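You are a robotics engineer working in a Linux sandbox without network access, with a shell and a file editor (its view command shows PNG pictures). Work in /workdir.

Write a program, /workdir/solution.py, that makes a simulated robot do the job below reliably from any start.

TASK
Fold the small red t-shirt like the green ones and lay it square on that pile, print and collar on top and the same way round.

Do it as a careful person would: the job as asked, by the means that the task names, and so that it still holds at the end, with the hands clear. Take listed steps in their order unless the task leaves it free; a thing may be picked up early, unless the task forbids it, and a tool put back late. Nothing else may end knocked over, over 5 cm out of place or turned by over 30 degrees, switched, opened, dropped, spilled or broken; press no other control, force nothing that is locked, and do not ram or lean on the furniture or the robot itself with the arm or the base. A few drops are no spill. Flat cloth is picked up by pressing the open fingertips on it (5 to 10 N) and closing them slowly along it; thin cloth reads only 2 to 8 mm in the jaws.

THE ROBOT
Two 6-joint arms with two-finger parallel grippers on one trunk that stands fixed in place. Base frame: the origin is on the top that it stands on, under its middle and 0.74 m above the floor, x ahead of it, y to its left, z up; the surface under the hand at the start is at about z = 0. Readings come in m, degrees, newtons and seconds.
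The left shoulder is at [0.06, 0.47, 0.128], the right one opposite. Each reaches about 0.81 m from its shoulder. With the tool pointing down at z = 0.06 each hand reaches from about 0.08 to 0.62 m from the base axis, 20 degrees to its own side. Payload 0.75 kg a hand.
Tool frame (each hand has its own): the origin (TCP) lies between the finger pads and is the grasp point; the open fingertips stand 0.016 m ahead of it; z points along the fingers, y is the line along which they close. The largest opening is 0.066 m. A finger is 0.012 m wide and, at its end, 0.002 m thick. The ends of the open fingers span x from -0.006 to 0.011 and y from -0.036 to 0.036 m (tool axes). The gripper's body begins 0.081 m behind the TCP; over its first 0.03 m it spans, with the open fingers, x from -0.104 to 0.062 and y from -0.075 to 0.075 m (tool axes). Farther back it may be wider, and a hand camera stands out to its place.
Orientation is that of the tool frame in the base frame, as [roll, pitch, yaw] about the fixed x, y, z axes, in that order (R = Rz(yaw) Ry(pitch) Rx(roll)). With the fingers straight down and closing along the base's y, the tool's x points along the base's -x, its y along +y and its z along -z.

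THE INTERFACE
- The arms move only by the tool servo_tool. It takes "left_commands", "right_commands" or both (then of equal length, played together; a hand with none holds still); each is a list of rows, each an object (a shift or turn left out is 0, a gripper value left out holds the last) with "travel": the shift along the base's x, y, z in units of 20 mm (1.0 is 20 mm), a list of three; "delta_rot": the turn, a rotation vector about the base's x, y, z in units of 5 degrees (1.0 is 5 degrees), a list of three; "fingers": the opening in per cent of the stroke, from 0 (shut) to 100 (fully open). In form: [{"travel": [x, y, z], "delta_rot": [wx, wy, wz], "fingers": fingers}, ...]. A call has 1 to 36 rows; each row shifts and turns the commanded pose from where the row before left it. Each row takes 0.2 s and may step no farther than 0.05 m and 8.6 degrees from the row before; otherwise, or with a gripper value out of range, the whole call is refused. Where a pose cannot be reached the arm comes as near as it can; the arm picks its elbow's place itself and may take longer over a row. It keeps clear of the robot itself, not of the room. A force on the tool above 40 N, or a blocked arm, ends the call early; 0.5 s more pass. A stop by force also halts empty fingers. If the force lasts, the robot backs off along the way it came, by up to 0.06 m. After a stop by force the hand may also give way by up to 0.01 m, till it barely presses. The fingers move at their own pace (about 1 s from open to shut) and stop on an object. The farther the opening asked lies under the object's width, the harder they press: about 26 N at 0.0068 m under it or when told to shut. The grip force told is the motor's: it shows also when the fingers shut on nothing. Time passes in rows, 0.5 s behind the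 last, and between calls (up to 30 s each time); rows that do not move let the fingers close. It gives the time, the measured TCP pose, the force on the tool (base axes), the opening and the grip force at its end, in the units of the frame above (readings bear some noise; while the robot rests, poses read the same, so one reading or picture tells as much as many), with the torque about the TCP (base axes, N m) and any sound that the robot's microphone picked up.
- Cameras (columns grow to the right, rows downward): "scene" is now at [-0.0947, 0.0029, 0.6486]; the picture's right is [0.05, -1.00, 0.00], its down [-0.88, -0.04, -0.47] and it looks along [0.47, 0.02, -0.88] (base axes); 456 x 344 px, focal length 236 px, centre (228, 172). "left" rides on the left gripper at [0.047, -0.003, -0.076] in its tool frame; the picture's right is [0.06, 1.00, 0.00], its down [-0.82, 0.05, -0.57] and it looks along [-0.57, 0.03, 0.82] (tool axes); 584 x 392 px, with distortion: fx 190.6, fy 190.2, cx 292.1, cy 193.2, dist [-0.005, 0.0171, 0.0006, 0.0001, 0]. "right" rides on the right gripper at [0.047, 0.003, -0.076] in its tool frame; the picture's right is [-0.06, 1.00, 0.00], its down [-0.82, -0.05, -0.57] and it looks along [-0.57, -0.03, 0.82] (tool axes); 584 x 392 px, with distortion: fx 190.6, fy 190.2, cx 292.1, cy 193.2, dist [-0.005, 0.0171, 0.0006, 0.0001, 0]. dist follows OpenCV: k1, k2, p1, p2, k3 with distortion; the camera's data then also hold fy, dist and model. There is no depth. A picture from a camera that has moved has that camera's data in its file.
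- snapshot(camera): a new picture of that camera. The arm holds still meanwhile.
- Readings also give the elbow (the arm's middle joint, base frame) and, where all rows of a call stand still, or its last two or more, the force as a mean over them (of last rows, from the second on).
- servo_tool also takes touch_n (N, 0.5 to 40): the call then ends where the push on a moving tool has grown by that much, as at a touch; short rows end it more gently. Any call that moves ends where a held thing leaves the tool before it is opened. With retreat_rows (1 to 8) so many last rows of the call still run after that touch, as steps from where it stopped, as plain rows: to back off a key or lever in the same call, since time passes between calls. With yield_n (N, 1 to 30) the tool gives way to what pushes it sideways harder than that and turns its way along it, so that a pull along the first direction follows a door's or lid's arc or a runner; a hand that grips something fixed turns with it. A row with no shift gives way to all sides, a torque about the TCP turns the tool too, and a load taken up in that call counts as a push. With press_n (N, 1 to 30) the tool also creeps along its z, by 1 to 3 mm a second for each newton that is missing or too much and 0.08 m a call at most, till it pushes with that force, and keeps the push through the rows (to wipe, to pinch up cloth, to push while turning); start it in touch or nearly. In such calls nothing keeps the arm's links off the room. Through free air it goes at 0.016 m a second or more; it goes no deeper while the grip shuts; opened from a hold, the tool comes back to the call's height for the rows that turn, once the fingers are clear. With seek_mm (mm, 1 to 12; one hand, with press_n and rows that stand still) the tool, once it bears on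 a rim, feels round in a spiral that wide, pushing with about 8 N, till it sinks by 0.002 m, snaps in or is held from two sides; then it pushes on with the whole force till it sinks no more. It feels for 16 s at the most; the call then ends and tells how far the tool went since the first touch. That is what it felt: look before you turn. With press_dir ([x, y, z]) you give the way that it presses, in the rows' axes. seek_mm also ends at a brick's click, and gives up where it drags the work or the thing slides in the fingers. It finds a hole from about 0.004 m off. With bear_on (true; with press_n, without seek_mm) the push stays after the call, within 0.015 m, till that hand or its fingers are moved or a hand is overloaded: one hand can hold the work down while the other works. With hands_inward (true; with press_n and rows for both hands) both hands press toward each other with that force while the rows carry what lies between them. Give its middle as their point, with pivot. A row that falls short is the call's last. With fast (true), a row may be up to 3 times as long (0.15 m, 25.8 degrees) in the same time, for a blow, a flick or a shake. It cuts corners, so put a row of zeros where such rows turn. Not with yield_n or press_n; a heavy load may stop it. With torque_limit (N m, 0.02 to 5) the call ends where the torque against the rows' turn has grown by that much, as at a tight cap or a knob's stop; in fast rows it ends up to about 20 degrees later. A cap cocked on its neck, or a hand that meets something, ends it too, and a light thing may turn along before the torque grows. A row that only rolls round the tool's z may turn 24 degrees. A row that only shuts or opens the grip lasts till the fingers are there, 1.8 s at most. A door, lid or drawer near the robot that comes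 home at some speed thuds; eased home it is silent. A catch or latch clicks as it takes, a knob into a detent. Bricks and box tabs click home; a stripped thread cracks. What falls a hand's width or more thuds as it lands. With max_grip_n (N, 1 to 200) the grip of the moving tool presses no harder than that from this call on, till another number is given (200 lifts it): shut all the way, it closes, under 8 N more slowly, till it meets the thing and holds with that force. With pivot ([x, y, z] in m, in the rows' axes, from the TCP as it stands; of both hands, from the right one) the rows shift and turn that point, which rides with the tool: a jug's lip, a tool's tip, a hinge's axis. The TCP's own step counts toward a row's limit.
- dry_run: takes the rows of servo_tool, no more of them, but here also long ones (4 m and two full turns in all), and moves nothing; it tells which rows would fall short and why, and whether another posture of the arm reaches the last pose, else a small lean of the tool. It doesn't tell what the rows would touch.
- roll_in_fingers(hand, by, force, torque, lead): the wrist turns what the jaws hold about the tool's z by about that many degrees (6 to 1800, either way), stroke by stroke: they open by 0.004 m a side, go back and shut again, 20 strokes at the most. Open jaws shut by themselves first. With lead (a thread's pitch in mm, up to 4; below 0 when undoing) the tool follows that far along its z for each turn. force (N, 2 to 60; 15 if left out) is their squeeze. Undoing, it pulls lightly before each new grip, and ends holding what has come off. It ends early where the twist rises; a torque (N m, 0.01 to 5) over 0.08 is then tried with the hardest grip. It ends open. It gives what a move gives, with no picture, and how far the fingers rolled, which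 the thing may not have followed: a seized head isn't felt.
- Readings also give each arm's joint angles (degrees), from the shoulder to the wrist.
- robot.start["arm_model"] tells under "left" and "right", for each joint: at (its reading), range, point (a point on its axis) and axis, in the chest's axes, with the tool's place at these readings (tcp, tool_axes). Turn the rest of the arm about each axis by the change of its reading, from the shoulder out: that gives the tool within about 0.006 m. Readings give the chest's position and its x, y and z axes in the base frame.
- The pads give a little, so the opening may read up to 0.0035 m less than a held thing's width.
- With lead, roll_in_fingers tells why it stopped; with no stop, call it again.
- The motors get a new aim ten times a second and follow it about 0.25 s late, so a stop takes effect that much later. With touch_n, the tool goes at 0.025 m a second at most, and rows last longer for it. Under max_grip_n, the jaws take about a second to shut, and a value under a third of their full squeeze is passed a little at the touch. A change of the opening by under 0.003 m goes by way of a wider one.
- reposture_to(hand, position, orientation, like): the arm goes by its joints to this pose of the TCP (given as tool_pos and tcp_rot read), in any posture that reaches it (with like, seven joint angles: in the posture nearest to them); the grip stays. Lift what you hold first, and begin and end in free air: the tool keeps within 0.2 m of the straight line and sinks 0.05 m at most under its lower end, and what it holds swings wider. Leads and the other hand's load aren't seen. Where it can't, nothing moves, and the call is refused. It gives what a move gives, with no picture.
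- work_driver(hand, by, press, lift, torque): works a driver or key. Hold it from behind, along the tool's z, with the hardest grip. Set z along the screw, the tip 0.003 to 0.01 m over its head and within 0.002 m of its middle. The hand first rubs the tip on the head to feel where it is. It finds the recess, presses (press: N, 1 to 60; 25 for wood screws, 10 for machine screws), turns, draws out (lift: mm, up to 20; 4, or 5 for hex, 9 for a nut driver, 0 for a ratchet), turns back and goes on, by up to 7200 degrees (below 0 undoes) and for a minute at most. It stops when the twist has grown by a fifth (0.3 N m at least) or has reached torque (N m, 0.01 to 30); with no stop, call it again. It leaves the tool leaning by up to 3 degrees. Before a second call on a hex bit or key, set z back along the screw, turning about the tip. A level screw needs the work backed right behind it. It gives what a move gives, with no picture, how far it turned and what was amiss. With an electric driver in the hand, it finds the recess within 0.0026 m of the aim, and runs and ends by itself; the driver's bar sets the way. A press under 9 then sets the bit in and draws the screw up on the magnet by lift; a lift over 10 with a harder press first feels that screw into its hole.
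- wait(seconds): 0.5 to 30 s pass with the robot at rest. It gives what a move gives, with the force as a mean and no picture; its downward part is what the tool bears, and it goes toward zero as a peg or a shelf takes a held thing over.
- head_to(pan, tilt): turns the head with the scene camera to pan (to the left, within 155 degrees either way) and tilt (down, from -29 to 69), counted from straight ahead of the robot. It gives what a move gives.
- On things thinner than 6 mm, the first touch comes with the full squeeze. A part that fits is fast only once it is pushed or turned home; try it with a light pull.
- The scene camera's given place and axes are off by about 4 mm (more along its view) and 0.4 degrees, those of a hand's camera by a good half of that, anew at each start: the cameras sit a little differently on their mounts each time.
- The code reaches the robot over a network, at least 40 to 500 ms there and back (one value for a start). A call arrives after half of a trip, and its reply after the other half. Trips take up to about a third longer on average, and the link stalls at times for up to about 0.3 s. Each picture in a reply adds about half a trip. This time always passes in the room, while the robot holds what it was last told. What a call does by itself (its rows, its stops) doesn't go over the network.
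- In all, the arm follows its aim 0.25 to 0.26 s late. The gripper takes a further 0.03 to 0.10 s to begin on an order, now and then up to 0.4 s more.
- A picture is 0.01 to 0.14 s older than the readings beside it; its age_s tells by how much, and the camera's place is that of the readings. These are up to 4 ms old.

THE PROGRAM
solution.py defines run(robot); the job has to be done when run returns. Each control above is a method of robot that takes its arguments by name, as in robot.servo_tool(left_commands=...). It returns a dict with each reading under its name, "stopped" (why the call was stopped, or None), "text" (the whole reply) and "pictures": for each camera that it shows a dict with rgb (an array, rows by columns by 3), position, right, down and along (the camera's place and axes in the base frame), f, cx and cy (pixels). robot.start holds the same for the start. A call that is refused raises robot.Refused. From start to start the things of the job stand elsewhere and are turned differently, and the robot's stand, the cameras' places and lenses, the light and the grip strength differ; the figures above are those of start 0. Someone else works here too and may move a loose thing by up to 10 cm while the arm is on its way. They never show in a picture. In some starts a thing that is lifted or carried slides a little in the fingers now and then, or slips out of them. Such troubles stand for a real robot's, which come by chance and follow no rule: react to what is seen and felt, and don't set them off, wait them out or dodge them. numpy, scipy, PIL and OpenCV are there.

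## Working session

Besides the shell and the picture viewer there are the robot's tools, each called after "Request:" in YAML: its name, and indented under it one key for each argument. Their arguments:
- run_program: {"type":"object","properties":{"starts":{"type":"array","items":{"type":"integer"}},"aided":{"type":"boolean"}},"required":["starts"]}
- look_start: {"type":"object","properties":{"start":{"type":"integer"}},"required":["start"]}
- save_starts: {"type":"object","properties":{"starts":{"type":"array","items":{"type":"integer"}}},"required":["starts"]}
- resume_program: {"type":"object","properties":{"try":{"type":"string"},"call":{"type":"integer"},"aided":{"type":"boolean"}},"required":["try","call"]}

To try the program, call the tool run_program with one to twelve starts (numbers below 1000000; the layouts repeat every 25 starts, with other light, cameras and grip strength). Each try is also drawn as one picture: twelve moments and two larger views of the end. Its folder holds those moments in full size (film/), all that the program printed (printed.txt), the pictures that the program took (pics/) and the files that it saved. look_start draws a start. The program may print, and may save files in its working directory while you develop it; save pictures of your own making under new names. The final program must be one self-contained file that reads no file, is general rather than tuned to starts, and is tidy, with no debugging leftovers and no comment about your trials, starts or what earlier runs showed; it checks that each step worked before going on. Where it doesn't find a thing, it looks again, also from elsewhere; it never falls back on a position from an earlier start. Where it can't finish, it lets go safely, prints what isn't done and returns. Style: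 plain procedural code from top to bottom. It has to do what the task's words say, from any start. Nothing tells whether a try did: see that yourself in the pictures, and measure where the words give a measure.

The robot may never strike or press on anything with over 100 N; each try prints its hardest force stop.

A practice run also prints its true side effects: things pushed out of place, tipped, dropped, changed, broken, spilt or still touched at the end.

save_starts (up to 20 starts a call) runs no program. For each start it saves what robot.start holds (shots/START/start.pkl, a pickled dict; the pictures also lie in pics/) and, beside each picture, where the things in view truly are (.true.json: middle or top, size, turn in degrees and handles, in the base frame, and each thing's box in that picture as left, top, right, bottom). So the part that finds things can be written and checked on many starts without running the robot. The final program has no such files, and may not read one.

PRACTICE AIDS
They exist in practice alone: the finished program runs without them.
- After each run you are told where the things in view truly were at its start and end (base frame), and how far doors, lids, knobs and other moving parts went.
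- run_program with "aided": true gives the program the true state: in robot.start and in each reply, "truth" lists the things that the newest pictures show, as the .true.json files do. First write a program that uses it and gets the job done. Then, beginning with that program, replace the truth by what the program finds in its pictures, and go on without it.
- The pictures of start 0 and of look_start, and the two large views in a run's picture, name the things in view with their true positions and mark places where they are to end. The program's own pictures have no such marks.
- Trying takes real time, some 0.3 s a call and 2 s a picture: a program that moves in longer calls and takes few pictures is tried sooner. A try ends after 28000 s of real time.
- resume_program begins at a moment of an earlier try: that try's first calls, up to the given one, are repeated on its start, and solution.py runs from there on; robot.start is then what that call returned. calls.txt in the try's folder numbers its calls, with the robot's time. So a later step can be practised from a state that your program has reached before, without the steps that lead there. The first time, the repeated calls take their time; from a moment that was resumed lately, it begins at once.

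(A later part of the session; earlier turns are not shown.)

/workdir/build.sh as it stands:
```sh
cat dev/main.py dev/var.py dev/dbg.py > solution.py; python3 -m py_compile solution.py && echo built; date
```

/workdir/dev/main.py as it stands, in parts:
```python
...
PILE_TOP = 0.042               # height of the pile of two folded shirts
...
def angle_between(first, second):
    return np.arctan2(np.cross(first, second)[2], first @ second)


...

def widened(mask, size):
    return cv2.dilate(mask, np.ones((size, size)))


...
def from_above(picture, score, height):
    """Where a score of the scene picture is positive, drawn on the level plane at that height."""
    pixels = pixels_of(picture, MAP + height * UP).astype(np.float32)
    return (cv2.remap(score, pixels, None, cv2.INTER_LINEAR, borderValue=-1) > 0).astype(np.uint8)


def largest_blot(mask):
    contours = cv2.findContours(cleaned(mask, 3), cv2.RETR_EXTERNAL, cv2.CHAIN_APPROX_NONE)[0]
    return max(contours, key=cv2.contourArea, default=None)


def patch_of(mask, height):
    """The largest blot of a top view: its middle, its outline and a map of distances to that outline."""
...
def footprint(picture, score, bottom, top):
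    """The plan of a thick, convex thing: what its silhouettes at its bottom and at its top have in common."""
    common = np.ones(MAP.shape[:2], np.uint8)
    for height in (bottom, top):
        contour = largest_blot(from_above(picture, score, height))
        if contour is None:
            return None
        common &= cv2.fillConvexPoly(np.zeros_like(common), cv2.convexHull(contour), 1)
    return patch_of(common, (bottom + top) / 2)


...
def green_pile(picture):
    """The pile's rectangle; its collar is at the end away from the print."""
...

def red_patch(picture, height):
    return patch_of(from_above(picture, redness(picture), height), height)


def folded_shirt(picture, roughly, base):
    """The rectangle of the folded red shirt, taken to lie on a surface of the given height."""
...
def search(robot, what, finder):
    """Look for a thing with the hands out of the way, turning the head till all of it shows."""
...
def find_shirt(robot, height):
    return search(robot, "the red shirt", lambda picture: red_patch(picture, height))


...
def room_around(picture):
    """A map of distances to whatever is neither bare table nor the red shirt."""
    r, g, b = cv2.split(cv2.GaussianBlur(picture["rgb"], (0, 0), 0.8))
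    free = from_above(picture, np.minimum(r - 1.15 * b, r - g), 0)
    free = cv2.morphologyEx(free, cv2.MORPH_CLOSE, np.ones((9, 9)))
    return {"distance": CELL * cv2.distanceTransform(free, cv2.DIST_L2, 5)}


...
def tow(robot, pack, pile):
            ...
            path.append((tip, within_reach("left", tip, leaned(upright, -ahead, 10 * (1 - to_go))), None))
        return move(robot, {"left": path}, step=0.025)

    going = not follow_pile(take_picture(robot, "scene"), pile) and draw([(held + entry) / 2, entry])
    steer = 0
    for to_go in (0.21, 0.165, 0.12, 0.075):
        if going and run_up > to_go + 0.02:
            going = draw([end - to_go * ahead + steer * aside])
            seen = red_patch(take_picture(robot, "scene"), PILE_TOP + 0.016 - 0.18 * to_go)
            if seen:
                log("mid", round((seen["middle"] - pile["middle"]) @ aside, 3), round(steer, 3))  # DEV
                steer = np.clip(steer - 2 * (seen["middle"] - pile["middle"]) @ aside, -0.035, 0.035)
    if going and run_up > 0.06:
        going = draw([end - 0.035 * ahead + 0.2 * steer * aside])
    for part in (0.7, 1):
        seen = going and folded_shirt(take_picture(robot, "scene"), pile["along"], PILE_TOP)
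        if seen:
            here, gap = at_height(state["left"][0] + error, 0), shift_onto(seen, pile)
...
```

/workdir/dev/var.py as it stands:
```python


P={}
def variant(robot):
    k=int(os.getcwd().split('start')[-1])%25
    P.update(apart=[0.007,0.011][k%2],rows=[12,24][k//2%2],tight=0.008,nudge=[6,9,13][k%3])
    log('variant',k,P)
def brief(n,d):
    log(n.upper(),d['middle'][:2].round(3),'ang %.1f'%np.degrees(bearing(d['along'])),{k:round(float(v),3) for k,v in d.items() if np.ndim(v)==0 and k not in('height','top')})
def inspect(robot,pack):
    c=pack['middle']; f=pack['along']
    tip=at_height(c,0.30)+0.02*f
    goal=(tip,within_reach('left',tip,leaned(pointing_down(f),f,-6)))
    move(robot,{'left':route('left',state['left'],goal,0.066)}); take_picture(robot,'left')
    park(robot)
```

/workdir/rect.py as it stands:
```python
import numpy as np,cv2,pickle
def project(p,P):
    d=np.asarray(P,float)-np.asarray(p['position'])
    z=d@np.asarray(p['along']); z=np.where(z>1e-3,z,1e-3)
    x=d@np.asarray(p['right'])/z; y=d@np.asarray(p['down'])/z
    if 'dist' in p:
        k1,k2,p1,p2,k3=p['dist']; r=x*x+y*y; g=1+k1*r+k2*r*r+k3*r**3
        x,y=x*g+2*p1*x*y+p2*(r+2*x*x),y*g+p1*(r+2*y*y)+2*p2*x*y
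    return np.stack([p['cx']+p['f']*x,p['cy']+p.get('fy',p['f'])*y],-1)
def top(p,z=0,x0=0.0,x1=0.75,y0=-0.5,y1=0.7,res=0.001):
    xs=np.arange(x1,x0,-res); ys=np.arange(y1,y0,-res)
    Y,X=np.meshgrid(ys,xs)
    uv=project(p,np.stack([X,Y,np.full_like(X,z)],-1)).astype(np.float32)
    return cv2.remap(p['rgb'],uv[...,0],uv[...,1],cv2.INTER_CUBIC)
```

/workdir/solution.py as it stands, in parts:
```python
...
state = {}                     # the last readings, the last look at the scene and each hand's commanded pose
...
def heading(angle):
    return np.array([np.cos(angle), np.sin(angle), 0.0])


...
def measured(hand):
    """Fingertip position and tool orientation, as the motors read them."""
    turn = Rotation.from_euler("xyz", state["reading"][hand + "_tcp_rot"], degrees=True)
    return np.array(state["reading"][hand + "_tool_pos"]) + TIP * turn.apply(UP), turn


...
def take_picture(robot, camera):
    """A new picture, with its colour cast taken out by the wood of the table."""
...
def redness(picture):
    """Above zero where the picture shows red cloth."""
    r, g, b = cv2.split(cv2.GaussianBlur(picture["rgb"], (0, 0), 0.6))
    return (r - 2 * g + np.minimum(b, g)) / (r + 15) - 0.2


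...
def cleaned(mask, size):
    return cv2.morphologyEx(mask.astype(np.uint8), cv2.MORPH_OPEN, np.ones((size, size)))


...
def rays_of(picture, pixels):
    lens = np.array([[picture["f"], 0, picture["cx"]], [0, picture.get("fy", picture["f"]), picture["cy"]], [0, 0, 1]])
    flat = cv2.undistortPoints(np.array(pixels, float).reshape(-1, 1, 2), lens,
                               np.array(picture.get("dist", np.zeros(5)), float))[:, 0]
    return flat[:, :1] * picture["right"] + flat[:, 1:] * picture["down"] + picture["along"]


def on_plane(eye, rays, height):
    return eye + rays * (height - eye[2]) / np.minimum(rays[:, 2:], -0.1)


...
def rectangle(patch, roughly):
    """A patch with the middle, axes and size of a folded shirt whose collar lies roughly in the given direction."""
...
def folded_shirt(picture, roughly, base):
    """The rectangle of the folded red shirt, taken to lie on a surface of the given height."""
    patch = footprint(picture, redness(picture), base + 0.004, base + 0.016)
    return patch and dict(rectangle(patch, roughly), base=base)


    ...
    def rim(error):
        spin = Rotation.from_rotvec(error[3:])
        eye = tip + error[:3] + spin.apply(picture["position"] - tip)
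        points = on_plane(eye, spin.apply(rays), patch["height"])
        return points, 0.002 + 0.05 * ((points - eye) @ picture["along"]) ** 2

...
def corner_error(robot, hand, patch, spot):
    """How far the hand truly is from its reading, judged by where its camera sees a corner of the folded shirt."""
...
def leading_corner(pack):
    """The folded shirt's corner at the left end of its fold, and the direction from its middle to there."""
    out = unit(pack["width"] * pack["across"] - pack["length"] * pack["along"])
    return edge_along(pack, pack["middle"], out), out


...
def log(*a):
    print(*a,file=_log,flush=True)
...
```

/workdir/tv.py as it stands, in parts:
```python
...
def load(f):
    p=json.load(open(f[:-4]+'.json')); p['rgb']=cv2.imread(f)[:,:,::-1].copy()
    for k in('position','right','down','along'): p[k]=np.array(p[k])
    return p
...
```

```bash
cd /workdir && grep -h corner_error runs/02[5-9]*/log.txt runs/030*/log.txt | tr '\n' ' '; grep -n -B4 -A32 corner_error runs/030_start230/log.txt | cut -c1-150; grep hand_error runs/030_start230/log.txt
```

```text
corner_error [2.7 2.2 0. ] corner_error [18.9  0.5  0. ] corner_error [-5.4  6.1  0. ] corner_error [14.9 12.3  0. ] corner_error [2.1 2.1 0. ] corner_error [16.9  9.   0. ] corner_error [0.8 4.9 0. ] corner_error [8.7 5.4 0. ] corner_error [11.7  8.8  0. ] corner_error [18.1 -7.3  0. ] corner_error [5.7 0.7 0. ] corner_error [7.3 3.1 0. ] corner_error [4.2 3.2 0. ] corner_error [17.1  0.2  0. ] corner_error [-7.1  4.   0. ] corner_error [14.1 10.   0. ] corner_error [4.9 4.9 0. ] corner_error [16.9  9.6  0. ] corner_error [0.7 5.7 0. ] corner_error [11.3  9.8  0. ] corner_error [11.6 10.2  0. ] corner_error [17.3 -6.4  0. ] corner_error [8.2 3.9 0. ] corner_error [7. 5. 0.] corner_error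 [17.1 -0.3  0. ] corner_error [12.4 11.8  0. ] corner_error [3.4 1.8 0. ] corner_error [19.5 12.   0. ] corner_error [16.3 -9.   0. ] corner_error [8.5 2.  0. ] corner_error [14.3  8.   0. ] corner_error [23.  14.8  0. ] corner_error [ 7.  14.5  0. ] corner_error [12.2 13.   0. ] corner_error [2.2 5.8 0. ] corner_error [ 6.2 12.   0. ] corner_error [12.   5.7  0. ] corner_error [15.4  6.2  0. ] corner_error [6.6 1.9 0. ] corner_error [19.3 -1.7  0. ] corner_error [12.5  4.   0. ] corner_error [38.4  7.9  0. ] corner_error [6.5 1.4 0. ] corner_error [6.3 4.5 0. ] corner_error [ 9.2 15.4  0. ] corner_error [ 5.4 -4.6  0. ] corner_error [10.3  0.4  0. ] corner_error [ 4.5 11.7  0. ] 159-#102 servo_tool t=202.5 real=1312 | l n=10 tip [513 408  46] lag [-2 -1 -3] F [-0.7, -0.5, 0.0] w 48.0
160-#103 snapshot t=None real=1314 scene
161-shirt strays 0.0
162-#104 snapshot t=None real=1316 left
163:corner_error [38.4  7.9  0. ]
164-#105 servo_tool t=205.8 real=1332 | l n=5 tip [484 398  15] lag [-2  1 -3] F [0.5, 0.1, 2.1] w 48.0
165-#106 servo_tool t=206.9 real=1347 | l n=1 tip [484 397  12] lag [-1  1 -2] F [0.6, -0.6, 1.7] w 48.0
166-#107 servo_tool t=208.0 real=1362 | l n=1 tip [484 397   8] lag [-1  1 -2] F [0.9, 0.8, 2.2] w 48.0
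167-#108 servo_tool t=209.2 real=1378 | l n=1 tip [484 397   6] lag [-1  1  1] F [-3.0, 0.5, 11.7] w 48.4
168-#109 servo_tool t=212.2 real=1433 | l n=10 tip [489 395   6] lag [ 4 -2  5] F [-0.9, -0.1, 11.4] w 7.0
169-PINCH [7.0] of [47] 0
170-#110 snapshot t=None real=1443 scene
171-pile strays 0
172-#111 servo_tool t=215.3 real=1478 | l n=7 tip [429 450 100] lag [  0  -2 -10] F [3.5, -1.0, -0.6] w 6.6
173-#112 servo_tool t=216.9 real=1496 | l n=3 tip [374 478 103] lag [-2 -1 -7] F [3.8, -0.2, 0.4] w 6.6
174-#113 snapshot t=None real=1502 scene
175-mid 0.01 0
176-#114 servo_tool t=219.0 real=1521 | l n=2 tip [344 517 103] lag [-1  0 -6] F [3.7, 0.4, 0.8] w 6.6
177-#115 snapshot t=None real=1527 scene
178-mid 0.001 -0.021
179-#116 servo_tool t=221.0 real=1541 | l n=2 tip [305 538 105] lag [ 0 -2 -5] F [4.0, 1.0, -0.3] w 6.6
180-#117 snapshot t=None real=1545 scene
181-mid -0.005 -0.023
182-#118 servo_tool t=223.1 real=1559 | l n=2 tip [260 550  93] lag [ 0  0 -1] F [2.6, 1.2, 0.6] w 6.6
183-#119 snapshot t=None real=1564 scene
184-mid -0.004 -0.013
185-#120 servo_tool t=225.1 real=1579 | l n=2 tip [219 558  74] lag [ 1  1 -1] F [1.6, 1.3, 0.2] w 6.6
186-#121 snapshot t=None real=1583 scene
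187-gap 0.027 -0.011 5.6
188-#122 servo_tool t=227.0 real=1595 | l n=1 tip [201 563  63] lag [0 0 0] F [2.2, 0.5, 0.7] w 6.6
189-#123 snapshot t=None real=1600 scene
190-gap 0.009 -0.014 4.0
191-#124 servo_tool t=228.8 real=1614 | l n=1 tip [195 568  60] lag [ 1 -1  1] F [0.9, -0.1, 1.4] w 6.6
192-#125 servo_tool t=231.2 real=1634 | l n=7 tip [182 570 116] lag [-2 -4 -6] F [1.3, -1.2, -2.0] w 34.8
193-#126 servo_tool t=234.5 real=1637 | l n=12 tip [377 420 294] lag [-3  0 -6] F [-2.4, 0.3, -3.1] w 34.8 | r n=12 tip [ 381 -419  294] lag [ 1  1 -6
194-#127 reposture_to t=235.7 real=1639 | l n=0 tip [379 420 295] lag [-1  0 -5] F [-3.8, 0.8, -3.1] w 34.8
195-#128 reposture_to t=236.9 real=1640 | r n=0 tip [ 381 -419  294] lag [ 1  1 -6] F [0.9, 0.1, 0.0] w 29.7
hand_error left [ 4.7 -1.5 -4.6] [-0.4 -0.3 -1.3] 1.0
hand_error right [-0.3 22.7 -2. ] [ 2.6 -2.3  0.7] 1.0
hand_error left [ 2.9 -2.6 -2.3] [-0.8 -0.4 -2. ] 1.0
hand_error right [ -3.9  13.9 -17.7] [ 2.5 -4.7 -1.1] 1.0
hand_error left [-3.2  0.8 -1.3] [ 0.3 -0.3 -0.4] 0.94
hand_error right [ 5.  19.9 -9.2] [ 2.3 -0.4 -0.2] 1.0
```

```bash
cd /workdir && python3 rv.py 4 230 2>/dev/null; python3 rv.py 4 030 box=0.12,0.75,0.2,0.75,0.03 230:101,104,110,113,117,121,123,129
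```

```text
(no output)
```

View /workdir/pics/m.png

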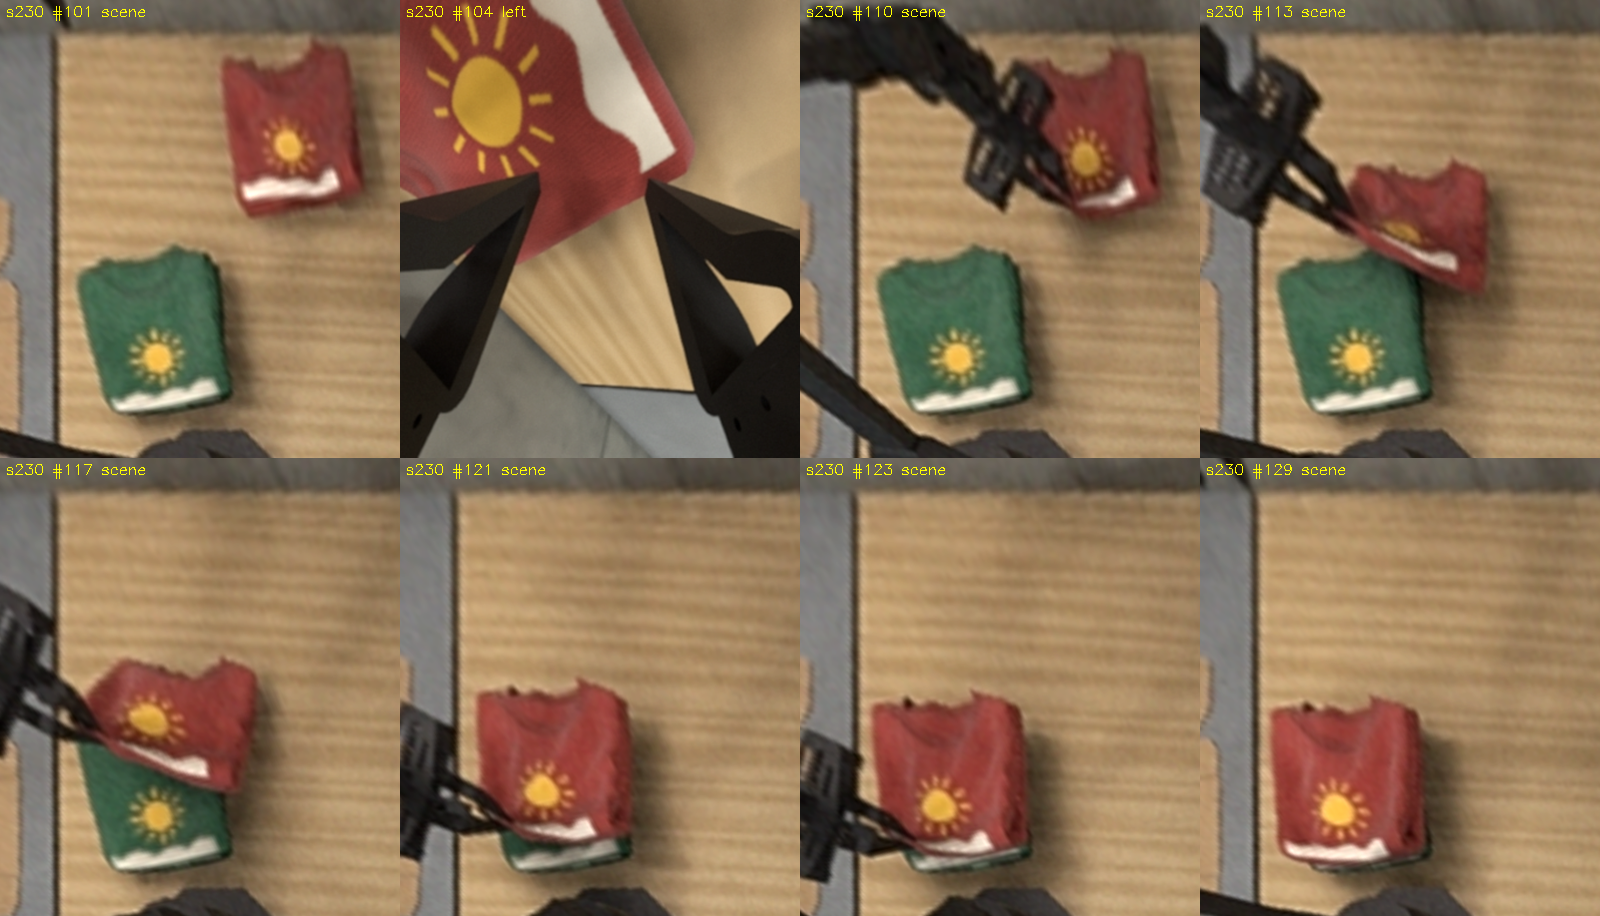

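```bash
cd /workdir && cat > ce.py <<'E'
import os,sys,glob,pickle,cv2,numpy as np
os.chdir('/tmp/m_start1'); sys.path.insert(0,'/workdir')
import solution as S
class Rb:
    def snapshot(s,camera): return {'pictures':{camera:s.p}}
rb=Rb()
def wb(p): rb.p=p; return S.take_picture(rb,'x')
ims=[]
for d in sorted(glob.glob('/workdir/runs/030_start*')):
    L=open(d+'/log.txt').read().split('\n'); R={r[0]:r for r in pickle.load(open(d+'/rec.pkl','rb'))}
    num=lambda l:int(l.split()[0][1:]); i=[k for k,l in enumerate(L) if l.startswith('corner_error')][0]
    n=num(L[i-1]); j=max(k for k in range(i) if L[k].startswith('PACK')); ns=[num(l) for l in L[:j] if 'snapshot' in l][-2]
    pk=S.folded_shirt(wb(R[ns][2]),S.heading(0),0); c,out=S.leading_corner(pk)
    t=[t for t in R[ns][4] if 'red' in t['name']][0]; C=np.array(t['corners']); tc=C[np.argmax(C@out)]
    p=wb(R[n][2]); red=S.cleaned(S.redness(p)>0,5); seen=S.on_plane(p['position'],S.rays_of(p,np.argwhere(red)[:,::-1]),pk['height'])
    rb.p=R[n][2]; e=S.corner_error(rb,'left',pk,c)[0]
    nl=[num(L[k-1]) for k,l in enumerate(L) if l.startswith('gap')][-1]
    t2=[t for t in R[nl][4] if 'red' in t['name']][0]; C=np.array(t2['corners']); tc2=C[np.argmax(C@out)]; S.state['reading']=R[nl][3]
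    side=np.cross(S.UP,out); f=lambda v:np.round([1e3*v@out,1e3*v@side])
    print(d[-3:],'scene-true',f(c-tc),'err',f(e),'held corner - tip reading',f(tc2-S.measured('left')[0]),np.round(R[n][3]['left_joint angles']), [l for l in L if l.startswith('off')][-1])
    im=np.zeros((300,300,3),np.uint8)
    for P,col in((seen,(0,0,255)),(pk['outline'],(255,255,255)),(tc[None],(0,255,0))):
        q=np.round(150-(P-c)[:,:2]*1000).astype(int); q=q[(q>=0).all(1)&(q<300).all(1)]; im[q[:,0],q[:,1]]=col
    ims.append(im)
cv2.imwrite('/workdir/pics/m.png',np.vstack([np.hstack(ims[i:i+4]) for i in range(0,12,4)]))
E
python3 ce.py
```

```text
225 scene-true [ -4. -14.] err [ -2. -13.] held corner - tip reading [  1. -19.] [23. 27.  0. 86. 10. 56. 52.] off [ 0.005 -0.     0.093] 0.012
226 scene-true [ -4. -18.] err [ -4. -16.] held corner - tip reading [ 14. -23.] [ 23.  14.   0. 104.   9.  49.  55.] off [ 0.    -0.003 -0.003] 0.003
227 scene-true [-6. -6.] err [-4. -6.] held corner - tip reading [ 10. -10.] [ 24.  15.   0. 104.   5.  47.  71.] off [-0.    -0.001 -0.028] 0.003
228 scene-true [-14.  -6.] err [-18.  -7.] held corner - tip reading [ 5. -7.] [ -6.  10.   0. 111.  11.  46.  51.] off [-0.002 -0.001 -0.03 ] 0.004
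229 scene-true [-4. -9.] err [ -5. -12.] held corner - tip reading [ -6. -13.] [ -8.  -2.   0. 127.  17.  49.  20.] off [-0.002 -0.001 -0.067] 0.007
230 scene-true [-42. -13.] err [-28. -27.] held corner - tip reading [ 15. -19.] [  4.  17.   0. 101.   9.  49.  56.] off [0.004 0.012 0.117] 0.021
231 scene-true [-5.  1.] err [-4. -6.] held corner - tip reading [  6. -19.] [ 24.  14.   0. 105.   7.  47.  64.] off [0.003 0.001 0.01 ] 0.003
232 scene-true [ -4. -11.] err [-2. -8.] held corner - tip reading [  6. -14.] [-11.  10.   0. 112.  15.  50.  30.] off [0.002 0.004 0.   ] 0.004
233 scene-true [  1. -12.] err [ 11. -14.] held corner - tip reading [ -0. -18.] [ 35.   7.   0. 116.  11.  45.  50.] off [0.    0.    0.006] 0.001
234 scene-true [-11. -10.] err [-7. -0.] held corner - tip reading [ 7. -0.] [37. 24.  0. 91.  2. 51. 82.] off [-0.002 -0.003 -0.021] 0.005
235 scene-true [-11.  -6.] err [-6. -8.] held corner - tip reading [  7. -24.] [22. 23.  0. 92.  9. 53. 57.] off [0.001 0.004 0.062] 0.009
237 scene-true [ 5. -7.] err [ 8. -9.] held corner - tip reading [-1. -0.] [ 33.  11.   0. 111.  10.  46.  55.] off [-0.004 -0.    -0.01 ] 0.004
```

View /workdir/pics/m.png

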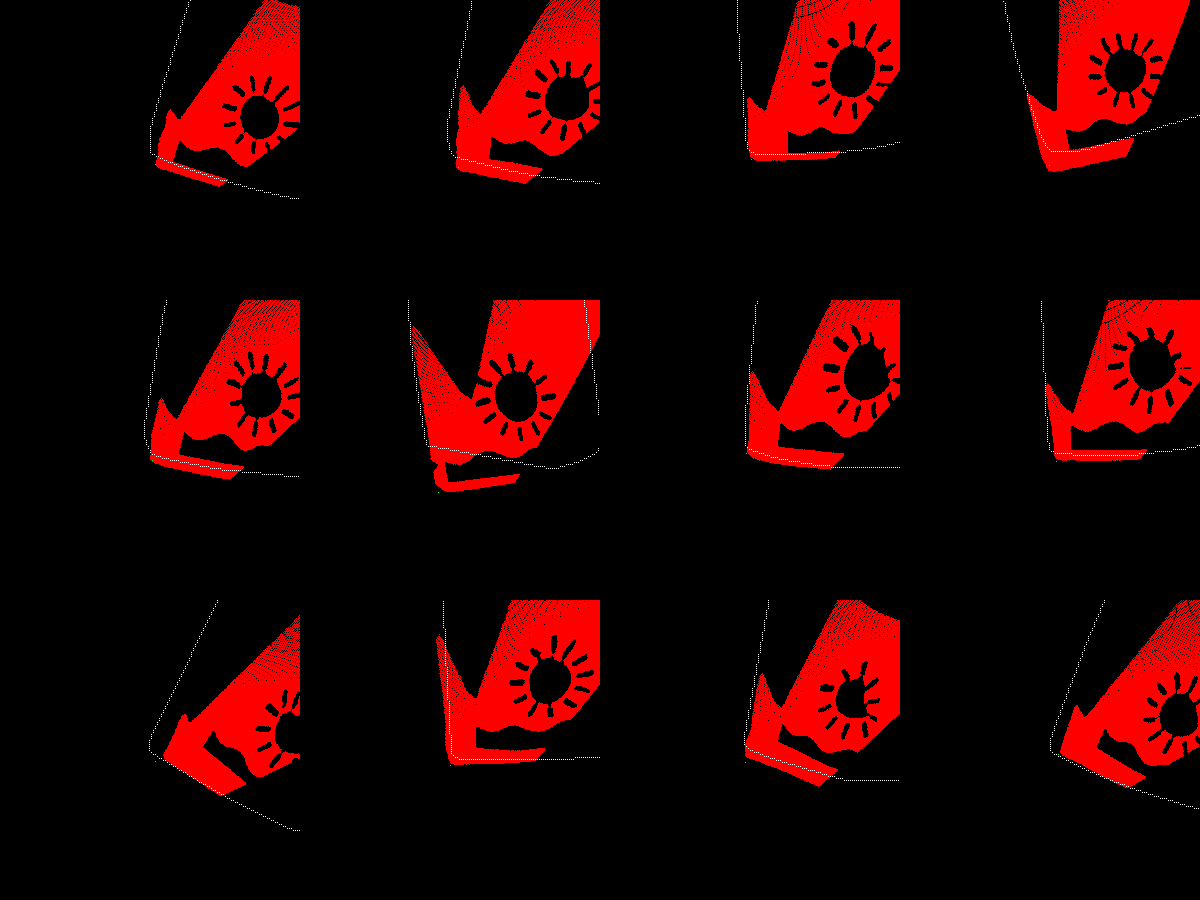

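```bash
cd /workdir && cp solution.py /tmp/sol_old.py && python3 - <<'E'
s=open('dev/main.py').read()
s=s.replace('''def widened(mask, size):''','''def bridged(mask, size):
    return cv2.morphologyEx(mask, cv2.MORPH_CLOSE, np.ones((size, size)))


def widened(mask, size):''')
s=s.replace('''    free = from_above(picture, np.minimum(r - 1.15 * b, r - g), 0)
    free = cv2.morphologyEx(free, cv2.MORPH_CLOSE, np.ones((9, 9)))
''','''    free = bridged(from_above(picture, np.minimum(r - 1.15 * b, r - g), 0), 9)
''')
s=s.replace('''    """The plan of a thick, convex thing: what its silhouettes at its bottom and at its top have in common."""''','''    """The plan of a folded shirt with its print: what its silhouettes at its bottom and its top have in common."""''')
s=s.replace('''largest_blot(from_above(picture, score, height))
        if contour is None:''','''largest_blot(bridged(cleaned(from_above(picture, score, height), 3), 23))
        if contour is None:''')
s=s.replace('''def red_patch(picture, height):
    return patch_of(from_above(picture, redness(picture), height), height)


''','')
s=s.replace('''    return search(robot, "the red shirt", lambda picture: red_patch(picture, height))''','''    return search(robot, "the red shirt",
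                  lambda picture: patch_of(from_above(picture, redness(picture), height), height))''')
s=s.replace('''            seen = red_patch(take_picture(robot, "scene"), PILE_TOP + 0.016 - 0.18 * to_go)
''','''            picture, height = take_picture(robot, "scene"), PILE_TOP + 0.016 - 0.18 * to_go
            seen = footprint(picture, redness(picture), height, height)
''')
open('dev/main.py','w').write(s)
E
sh build.sh; cat > cmp.py <<'E'
import os,sys,glob,pickle,cv2,numpy as np
os.chdir('/tmp/m_start1'); sys.path.insert(0,'/workdir'); sys.path.insert(0,'/tmp')
import solution as S, sol_old as O
class Rb:
    def snapshot(s,camera): return {'pictures':{camera:s.p}}
rb=Rb()
def wb(p): rb.p=p; return S.take_picture(rb,'x')
M=[];N=0
for d in sorted(sum([glob.glob(f'/workdir/runs/{r}_start*') for r in sys.argv[1:]],[])):
    L=open(d+'/log.txt').read().split('\n'); R={r[0]:r for r in pickle.load(open(d+'/rec.pkl','rb'))}
    num=lambda l:int(l.split()[0][1:])
    mids=[num(L[k-1]) for k,l in enumerate(L) if l.startswith('mid')]; gaps=[num(L[k-1]) for k,l in enumerate(L) if l.startswith('gap')]
    ang=np.radians(float([l for l in L if l.startswith('PILE')][0].split('ang')[1].split()[0])); aside=S.heading(ang+S.TOW_BEARING+np.pi/2)
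    if len(mids)==4:
        m=[]
        for n,tg in zip(mids,(0.21,.165,.12,.075)):
            p=wb(R[n][2]); h=0.058-0.18*tg; m.append((S.footprint(p,S.redness(p),h,h)['middle']-O.red_patch(p,h)['middle'])@aside*1e3)
        M.append(m); print(d[-12:],np.round(m))
    for n,r in R.items():
        if r[1]!='scene' or not (n in gaps or r[3]['left_tool_pos'][2]>0.27): continue
        t=[t for t in r[4] if 'red' in t['name']]
        if not t: continue
        t=t[0]; p=wb(r[2]); pairs=[]
        if t['lies_open']<0.4:
            b=0.042 if t['centre'][2]>0.04 else 0; pairs.append(('red',S.folded_shirt(p,S.heading(ang/2),b),O.folded_shirt(p,S.heading(ang/2),b)))
        if t['centre'][2]<0.03 and (t['lies_open']<0.4 or n<8): pairs.append(('green',S.green_pile(p),O.green_pile(p)))
        for nm,a,b in pairs:
            N+=1
            if a is None or b is None: print('  ',d[-12:],n,nm,a is None,b is None); continue
            if np.linalg.norm(a['middle']-b['middle'])>0.002: print('  ',d[-12:],n,nm,np.round((a['middle']-b['middle'])*1e3),round(a['length'],3),round(b['length'],3),round(np.degrees(S.angle_between(b['along'],a['along'])),1))
print(N,np.median(M,0))
E
python3 cmp.py 020 025 026 027 030
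```

```text
built
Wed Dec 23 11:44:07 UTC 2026
   020_start126 82 red [-11.   4.   0.] 0.477 0.481 -179.3
   025_start176 105 red [-3.  0.  0.] 0.207 0.201 0.3
027_start176 [-2.  4.  2.  3.]
027_start178 [-3. -2. -1. -0.]
027_start179 [-2. -1. -0.  1.]
027_start180 [-2. -1. -1.  1.]
027_start184 [-2. -1. -2. -2.]
027_start185 [-2. -1. -1. -2.]
027_start200 [-1.  0.  1. -1.]
027_start202 [3. 1. 3. 3.]
027_start206 [-3. -2. -2. -1.]
027_start207 [-4. -1.  0.  2.]
027_start208 [-1. -1. -1.  2.]
027_start211 [-2.  0.  2.  3.]
030_start225 [-2. -3. -2.  2.]
030_start226 [-2. -2. -1. -1.]
030_start227 [-2.  2.  3.  3.]
030_start228 [-2. -1. -0. -1.]
030_start229 [-1. -0.  0.  0.]
030_start230 [-3. -2. -0.  1.]
   030_start230 100 red [-4. -0.  0.] 0.219 0.212 0.2
030_start231 [-2. -2. -1. -1.]
030_start232 [-2. -1.  2.  3.]
030_start233 [-2. -1. -0. -0.]
030_start234 [-2. -2. -2. -1.]
030_start235 [-3. -2. -1. -2.]
030_start237 [-2. -1.  1. -0.]
1289 [-2.13312067 -1.11447402 -0.36817831 -0.03655232]
```

```bash
cd /workdir && python3 ce.py | cut -c1-90; python3 rv.py 4 030 box=0.15,0.45,0.38,0.68,0.055 230:121,123,129,131 227:119 box=0.15,0.45,0.38,0.68,0.055; grep -E 'snapshot' runs/030_start230/log.txt | tail -5
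```

```text
225 scene-true [ -4. -14.] err [ -2. -13.] held corner - tip reading [  1. -19.] [23. 27. 
226 scene-true [ -4. -18.] err [ -4. -16.] held corner - tip reading [ 14. -23.] [ 23.  14
227 scene-true [-6. -6.] err [-4. -6.] held corner - tip reading [ 10. -10.] [ 24.  15.   
228 scene-true [-14.  -6.] err [-18.  -7.] held corner - tip reading [ 5. -7.] [ -6.  10. 
229 scene-true [-4. -9.] err [ -5. -12.] held corner - tip reading [ -6. -13.] [ -8.  -2. 
230 scene-true [-9. -8.] err [-1. -7.] held corner - tip reading [ 14. -19.] [  4.  17.   
231 scene-true [-5.  1.] err [-4. -6.] held corner - tip reading [  6. -19.] [ 24.  14.   
232 scene-true [ -4. -11.] err [-2. -8.] held corner - tip reading [  6. -14.] [-11.  10. 
233 scene-true [  1. -12.] err [ 11. -14.] held corner - tip reading [ -0. -18.] [ 35.   7
234 scene-true [-11. -10.] err [-7. -0.] held corner - tip reading [ 7. -0.] [37. 24.  0. 
235 scene-true [-11.  -6.] err [-6. -8.] held corner - tip reading [  7. -24.] [22. 23.  0
237 scene-true [ 5. -7.] err [ 8. -9.] held corner - tip reading [-1. -0.] [ 33.  11.   0.
#119 snapshot t=None real=1564 scene
#121 snapshot t=None real=1583 scene
#123 snapshot t=None real=1600 scene
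#129 snapshot t=None real=1641 scene
#131 snapshot t=None real=1645 left
```

View /workdir/runs/030_start230/film.png

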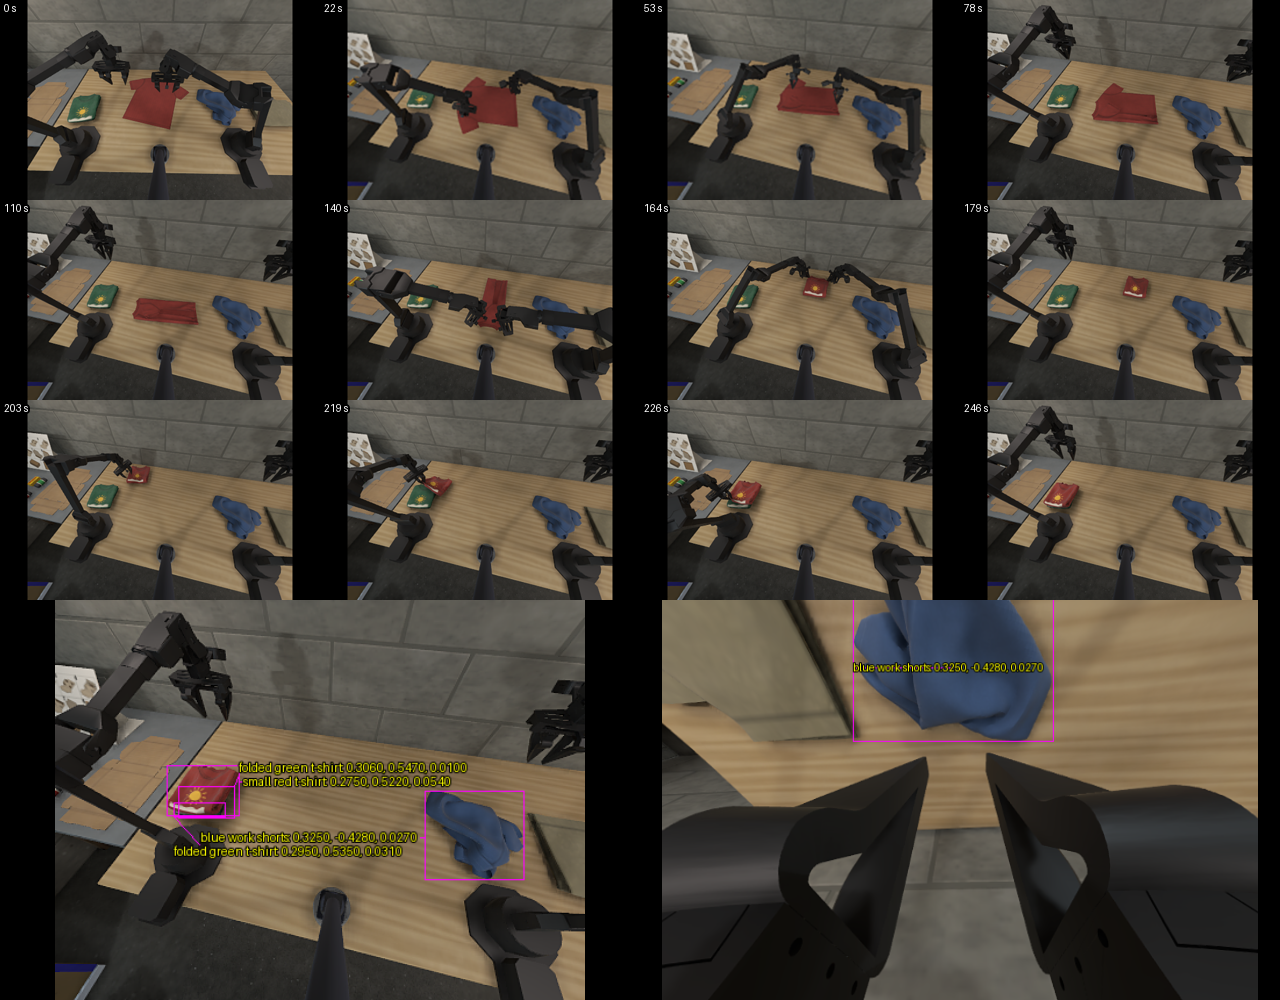

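```bash
cd /workdir && cat > tt.py <<'E'
import sys,glob,pickle,numpy as np
D=[]
for d in sorted(sum([glob.glob(f'/workdir/runs/{r}_start*') for r in sys.argv[1:]],[])):
    L=open(d+'/log.txt').read().split('\n'); R={r[0]:r for r in pickle.load(open(d+'/rec.pkl','rb'))}
    num=lambda l:int(l.split()[0][1:])
    I=[k for k,l in enumerate(L) if l.startswith(('mid','gap'))]
    if len(I)!=6: continue
    g=[t for r in R.values() for t in (r[4] or []) if 'green' in t['name'] and t['centre'][2]>0.025][0]
    a=np.radians(g['yaw']+90+143.5+90); aside=np.array([np.cos(a),np.sin(a),0])
    tr=[(np.array([t for t in R[num(L[k-1])][4] if 'red' in t['name']][0]['centre'])-g['centre'])@aside*1e3 for k in I]
    ms=[float(L[k].split()[1])*1e3 for k in I[:4]]+[-float(L[k].split()[2])*1e3 for k in I[4:]]
    st=[float(L[k].split()[2])*1e3 for k in I[1:4]]
    off=[l for l in L if l.startswith('off')][0]; o=[float(x) for x in off.split('[')[1].split(']')[0].split()]
    pw=float([l for l in L if l.startswith('PACK')][-1].split("'width':")[1].split(',')[0]); pl=float([l for l in L if l.startswith('PACK')][-1].split("'length':")[1].split(',')[0])
    pa=float([l for l in L if l.startswith('PILE')][-1].split('ang')[1].split()[0])-(g['yaw']+90)
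    print(d[-12:],'true',np.round(tr).astype(int),'seen',np.round(ms).astype(int),'steer',np.round(st).astype(int),'ang',[L[k].split()[3] for k in I[4:]],'end %.0f %.1f'%(-1e3*np.dot(o[:2],aside[:2]),np.degrees(o[2])),'pack',pl,pw,'pileang err %.1f'%pa)
E
python3 tt.py 026 027 030
```

```text
027_start176 true [10 11 13 10 10 12] seen [-3  0  5 -5  2  5] steer [ 6  7 -3] ang ['3.5', '-0.9'] end 5 1.0 pack 0.207 0.189 pileang err -0.8
027_start178 true [17  6 -3 -3  3  3] seen [ 9  3 -5 -6 -2 -2] steer [-17 -24 -14] ang ['-1.8', '-2.2'] end -1 -1.4 pack 0.22 0.189 pileang err 0.1
027_start179 true [14 13 12  7  6  7] seen [0 4 3 3 3 0] steer [  1  -6 -11] ang ['1.3', '-6.3'] end -6 -3.0 pack 0.215 0.193 pileang err -0.6
027_start180 true [30 11  0  6 14 16] seen [ 17   1 -11  -8   6   9] steer [-34 -35 -14] ang ['2.4', '1.2'] end 9 3.7 pack 0.222 0.179 pileang err -0.5
027_start184 true [11  3 -3  0  4  3] seen [ 6  2 -5 -8 -5 -5] steer [-11 -15  -4] ang ['-3.9', '-3.2'] end -6 -1.4 pack 0.222 0.196 pileang err -0.2
027_start185 true [41 15  1  0  7  7] seen [ 28   4  -8 -10  -2  -3] steer [-35 -35 -19] ang ['-4.8', '-3.8'] end -5 0.1 pack 0.212 0.188 pileang err -0.9
027_start200 true [16  9  2  6 10 11] seen [ 6  3 -5 -1  7  6] steer [-13 -19  -9] ang ['2.1', '-0.0'] end 4 3.6 pack 0.205 0.196 pileang err -0.5
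027_start202 true [ 7  9  8 10 11 10] seen [-2  3 -2 -6  1 -1] steer [ 4 -1  3] ang ['-2.1', '-3.4'] end -1 -1.4 pack 0.217 0.193 pileang err 0.1
027_start206 true [13  9  7  7  8  9] seen [ 1  2  0 -2  2  4] steer [-3 -7 -7] ang ['0.7', '-0.5'] end 2 1.5 pack 0.219 0.195 pileang err -1.0
027_start207 true [13 11 10  7  9 11] seen [ 1  2  2 -2  3  1] steer [ -2  -6 -10] ang ['5.1', '-0.4'] end 2 -0.4 pack 0.212 0.193 pileang err -1.1
027_start208 true [18  9  5  3  9 10] seen [ 7  2  0 -2  7  6] steer [-13 -17 -18] ang ['1.7', '2.1'] end 6 2.7 pack 0.215 0.188 pileang err -0.7
027_start211 true [21 11  6  7 10 11] seen [ 7 -1 -3 -4  4  3] steer [-13 -11  -5] ang ['0.4', '-0.9'] end 4 2.1 pack 0.212 0.193 pileang err -1.2
030_start225 true [26 13  6  7 14 15] seen [11  2 -6 -7  6  7] steer [-22 -26 -15] ang ['1.1', '-0.8'] end 4 5.3 pack 0.224 0.188 pileang err -0.6
030_start226 true [ 6 10  9  7  6  6] seen [-6  3  2 -2 -1  1] steer [11  5  1] ang ['-0.9', '-3.6'] end -2 -0.2 pack 0.223 0.202 pileang err -1.2
030_start227 true [12  8  6  8  8  8] seen [ 2  0 -3 -7 -2 -2] steer [-4 -4  3] ang ['-1.8', '-3.0'] end -1 -1.6 pack 0.216 0.197 pileang err -0.6
030_start228 true [24  8 -3 -2  5  6] seen [14  3 -8 -7 -2 -2] steer [-29 -35 -18] ang ['-0.7', '-2.4'] end -2 -1.7 pack 0.224 0.194 pileang err -0.4
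030_start229 true [13 11  8  6  6  8] seen [1 2 1 2 4 5] steer [-1 -4 -6] ang ['3.7', '-7.3'] end -2 -3.8 pack 0.219 0.202 pileang err -0.8
030_start230 true [25 13  7 12 19 20] seen [10  1 -5 -4 11 14] steer [-21 -23 -13] ang ['5.6', '4.0'] end 13 6.7 pack 0.212 0.179 pileang err -0.7
030_start231 true [16  9  3  1  8  9] seen [ 6  4 -2 -6  0  4] steer [-12 -19 -14] ang ['-1.0', '-2.0'] end 3 0.6 pack 0.226 0.19 pileang err -0.5
030_start232 true [15 16 14 14 13 14] seen [-2  5 -2  0  3  6] steer [ 4 -6 -2] ang ['5.6', '-0.0'] end 4 0.0 pack 0.214 0.19 pileang err -2.0
030_start233 true [11 11  8  3  6  6] seen [-1  5  1 -3  0  2] steer [  1  -8 -10] ang ['2.4', '-2.1'] end -0 0.3 pack 0.229 0.195 pileang err -0.6
030_start234 true [10  7  2  2  5  5] seen [ 1  3 -2 -9 -7 -6] steer [ -3 -10  -5] ang ['-3.5', '-2.8'] end -4 -1.2 pack 0.215 0.195 pileang err -0.4
030_start235 true [42 14  0 -3  8  9] seen [33  7 -4 -8  4  5] steer [-35 -35 -26] ang ['-0.1', '0.5'] end 4 3.6 pack 0.221 0.186 pileang err -0.9
030_start237 true [17 11  5  0  3  3] seen [ 5  3 -2 -2  2  0] steer [ -9 -15 -10] ang ['-0.8', '-1.8'] end -4 -0.6 pack 0.223 0.197 pileang err -1.6
```

```bash
cd /workdir && cat > off2.py <<'E'
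import os,sys,re,glob,pickle,cv2,numpy as np
os.chdir('/tmp/m_start1'); sys.path.insert(0,'/workdir')
import solution as S
class Rb:
    def snapshot(s,camera): return {'pictures':{camera:s.p}}
rb=Rb()
def wb(p): rb.p=p; return S.take_picture(rb,'x')
rp=lambda p,h:S.patch_of(S.from_above(p,S.redness(p),h),h)
red=lambda r:[t for t in r[4] if 'red' in t['name']][0]
def lat(r,c): t=red(r); return (np.mean(t['own_corners'][:2],0)-t['neck'])@c
D=[]
for run in sys.argv[1:]:
  for d in sorted(glob.glob(f'/workdir/runs/{run}_start*')):
    L=open(d+'/log.txt').read().split('\n'); R={r[0]:r for r in pickle.load(open(d+'/rec.pkl','rb'))}
    num=lambda l:int(l.split()[0][1:]); i=max(k for k,l in enumerate(L) if l.startswith('radius'))
    j=max(k for k in range(i) if L[k].startswith('STRIP')); n0=num(L[j-1]); N=[num(l) for l in L[i:] if ' snapshot ' in l][:5]
    npin=[num(l) for l in L[:i] if ' snapshot ' in l][-1]
    e=min(k for k,l in enumerate(L) if l.startswith('END')); n3=[num(l) for l in L[:e] if 'snapshot' in l][-1]
    st=S.rectangle(rp(wb(R[n0][2]),0.005),S.heading(0)); pk=S.folded_shirt(wb(R[N[4]][2]),S.heading(0),0); en=S.folded_shirt(wb(R[n3][2]),S.heading(-0.15),0.042)
    b=lat(R[n0],st['across']); o1=lat(R[N[4]],pk['across'])-b; o2=lat(R[n3],en['across'])-b
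    c=st['across']; t0=red(R[n0])
    neck=[np.subtract(red(R[n])['neck'],t0['neck'])@c*1e3 for n in [npin]+N]
    hem=[(np.mean(red(R[n])['own_corners'][:2],0)-np.mean(t0['own_corners'][:2],0))@c*1e3 for n in [npin]+N]
    hemx=[(np.mean(red(R[n])['own_corners'][:2],0)-np.mean(t0['own_corners'][:2],0))@st['along']*1e3 for n in [npin]+N]
    f=[]
    for n,h in zip(N[:3],(0.09,0.07,0.035)):
        q=rp(wb(R[n][2]),h); rim=q['outline']-st['middle']; u,v=rim@st['along'],rim@c
        S.state['reading']=R[n][3]; uh=np.mean([(S.measured(x)[0]-st['middle'])@st['along'] for x in S.SIDE])
        k=(u>uh-0.05)&(u<uh-0.015); f.append(1e3*(np.median(v[k&(v>0)])+np.median(v[k&(v<0)]))/2)
    print(d[-3:],'off %5.1f %5.1f'%(o1*1e3,o2*1e3),'neck',np.round(neck).astype(int),'hem',np.round(hem).astype(int),'hemx',np.round(hemx).astype(int),'seen',np.round(f))
    D.append([o1*1e3,o2*1e3,*f,neck[2],neck[-1]])
D=np.array(D); print(D.mean(0).round(1),D.std(0).round(1)); print(np.corrcoef(D.T).round(2))
E
python3 off2.py 030
```

```text
225 off   7.7  -0.2 neck [ 0 -2 -3 -1 -2 -7] hem [2 2 1 0 0 1] hemx [-15 -14 -14  -7  -1   0] seen [-1. -2. -1.]
226 off   3.2  -8.8 neck [ -2  -7  -9 -11  -8 -12] hem [-3 -7 -9 -9 -7 -9] hemx [-10  -9  -9  -7   2  -3] seen [-2. -3. -2.]
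227 off   6.0   0.7 neck [ -1  -2  -4  -4  -5 -13] hem [-2 -2 -1 -3 -4 -7] hemx [ -9 -10 -10  -2   7   6] seen [0. 1. 3.]
228 off   6.9  -4.1 neck [-1 -5 -4 -3 -3 -7] hem [-1 -2 -3 -1 -1 -1] hemx [-13 -15 -15  -9  -4  -3] seen [-2. -0. -1.]
229 off  -8.1 -11.6 neck [ 2  1  1 -1 -1 12] hem [ 4  2  1  1 -1  2] hemx [ -9 -10 -10  -7  -1  -5] seen [2. 0. 0.]
230 off  10.7   5.2 neck [ 1 -9 -9 -8 -9 -6] hem [3 4 3 2 2 6] hemx [-8 -9 -9 -6  0  0] seen [-2. -3. -3.]
231 off  15.1   9.0 neck [  0  -5  -4  -3  -4 -12] hem [1 2 4 6 4 3] hemx [-12 -13 -13 -13  -5  -6] seen [1. 2. 2.]
232 off  10.8   9.1 neck [ 3 -1 -2 -3 -4 -6] hem [0 0 0 5 5 5] hemx [-9 -9 -9  0  8  9] seen [ -8. -12.  -7.]
233 off  18.1   9.1 neck [ -4 -15 -16 -17 -18 -18] hem [ 0  0  0 -1  0 -1] hemx [-11 -11 -11 -10  -2  -2] seen [-5. -2.  1.]
234 off  17.5   8.8 neck [ -1 -11 -11 -13 -13 -17] hem [1 1 1 3 1 0] hemx [-12 -12 -12  -7  -2  -3] seen [-7. -7. -3.]
235 off   6.1  -3.2 neck [ -3  -9  -8  -7  -6 -18] hem [-1 -1 -1 -7 -8 -8] hemx [-10 -11 -11   0   2   2] seen [-2. -0. -1.]
237 off   7.2   0.9 neck [ -2  -3  -4  -3  -8 -11] hem [-2 -1 -1  0 -1 -3] hemx [-14 -14 -14 -10   0   0] seen [-5. -9. -8.]
[ 8.4  1.3 -2.7 -2.9 -1.7 -6.1 -9.6] [6.8 6.9 3.1 4.  3.1 4.4 7.8]
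[[ 1.    0.91 -0.55 -0.26 -0.03 -0.61 -0.75]
 [ 0.91  1.   -0.54 -0.37 -0.12 -0.37 -0.52]
 [-0.55 -0.54  1.    0.89  0.7   0.41  0.4 ]
 [-0.26 -0.37  0.89  1.    0.91  0.05  0.09]
 [-0.03 -0.12  0.7   0.91  1.   -0.08 -0.06]
 [-0.61 -0.37  0.41  0.05 -0.08  1.    0.72]
 [-0.75 -0.52  0.4   0.09 -0.06  0.72  1.  ]]
```

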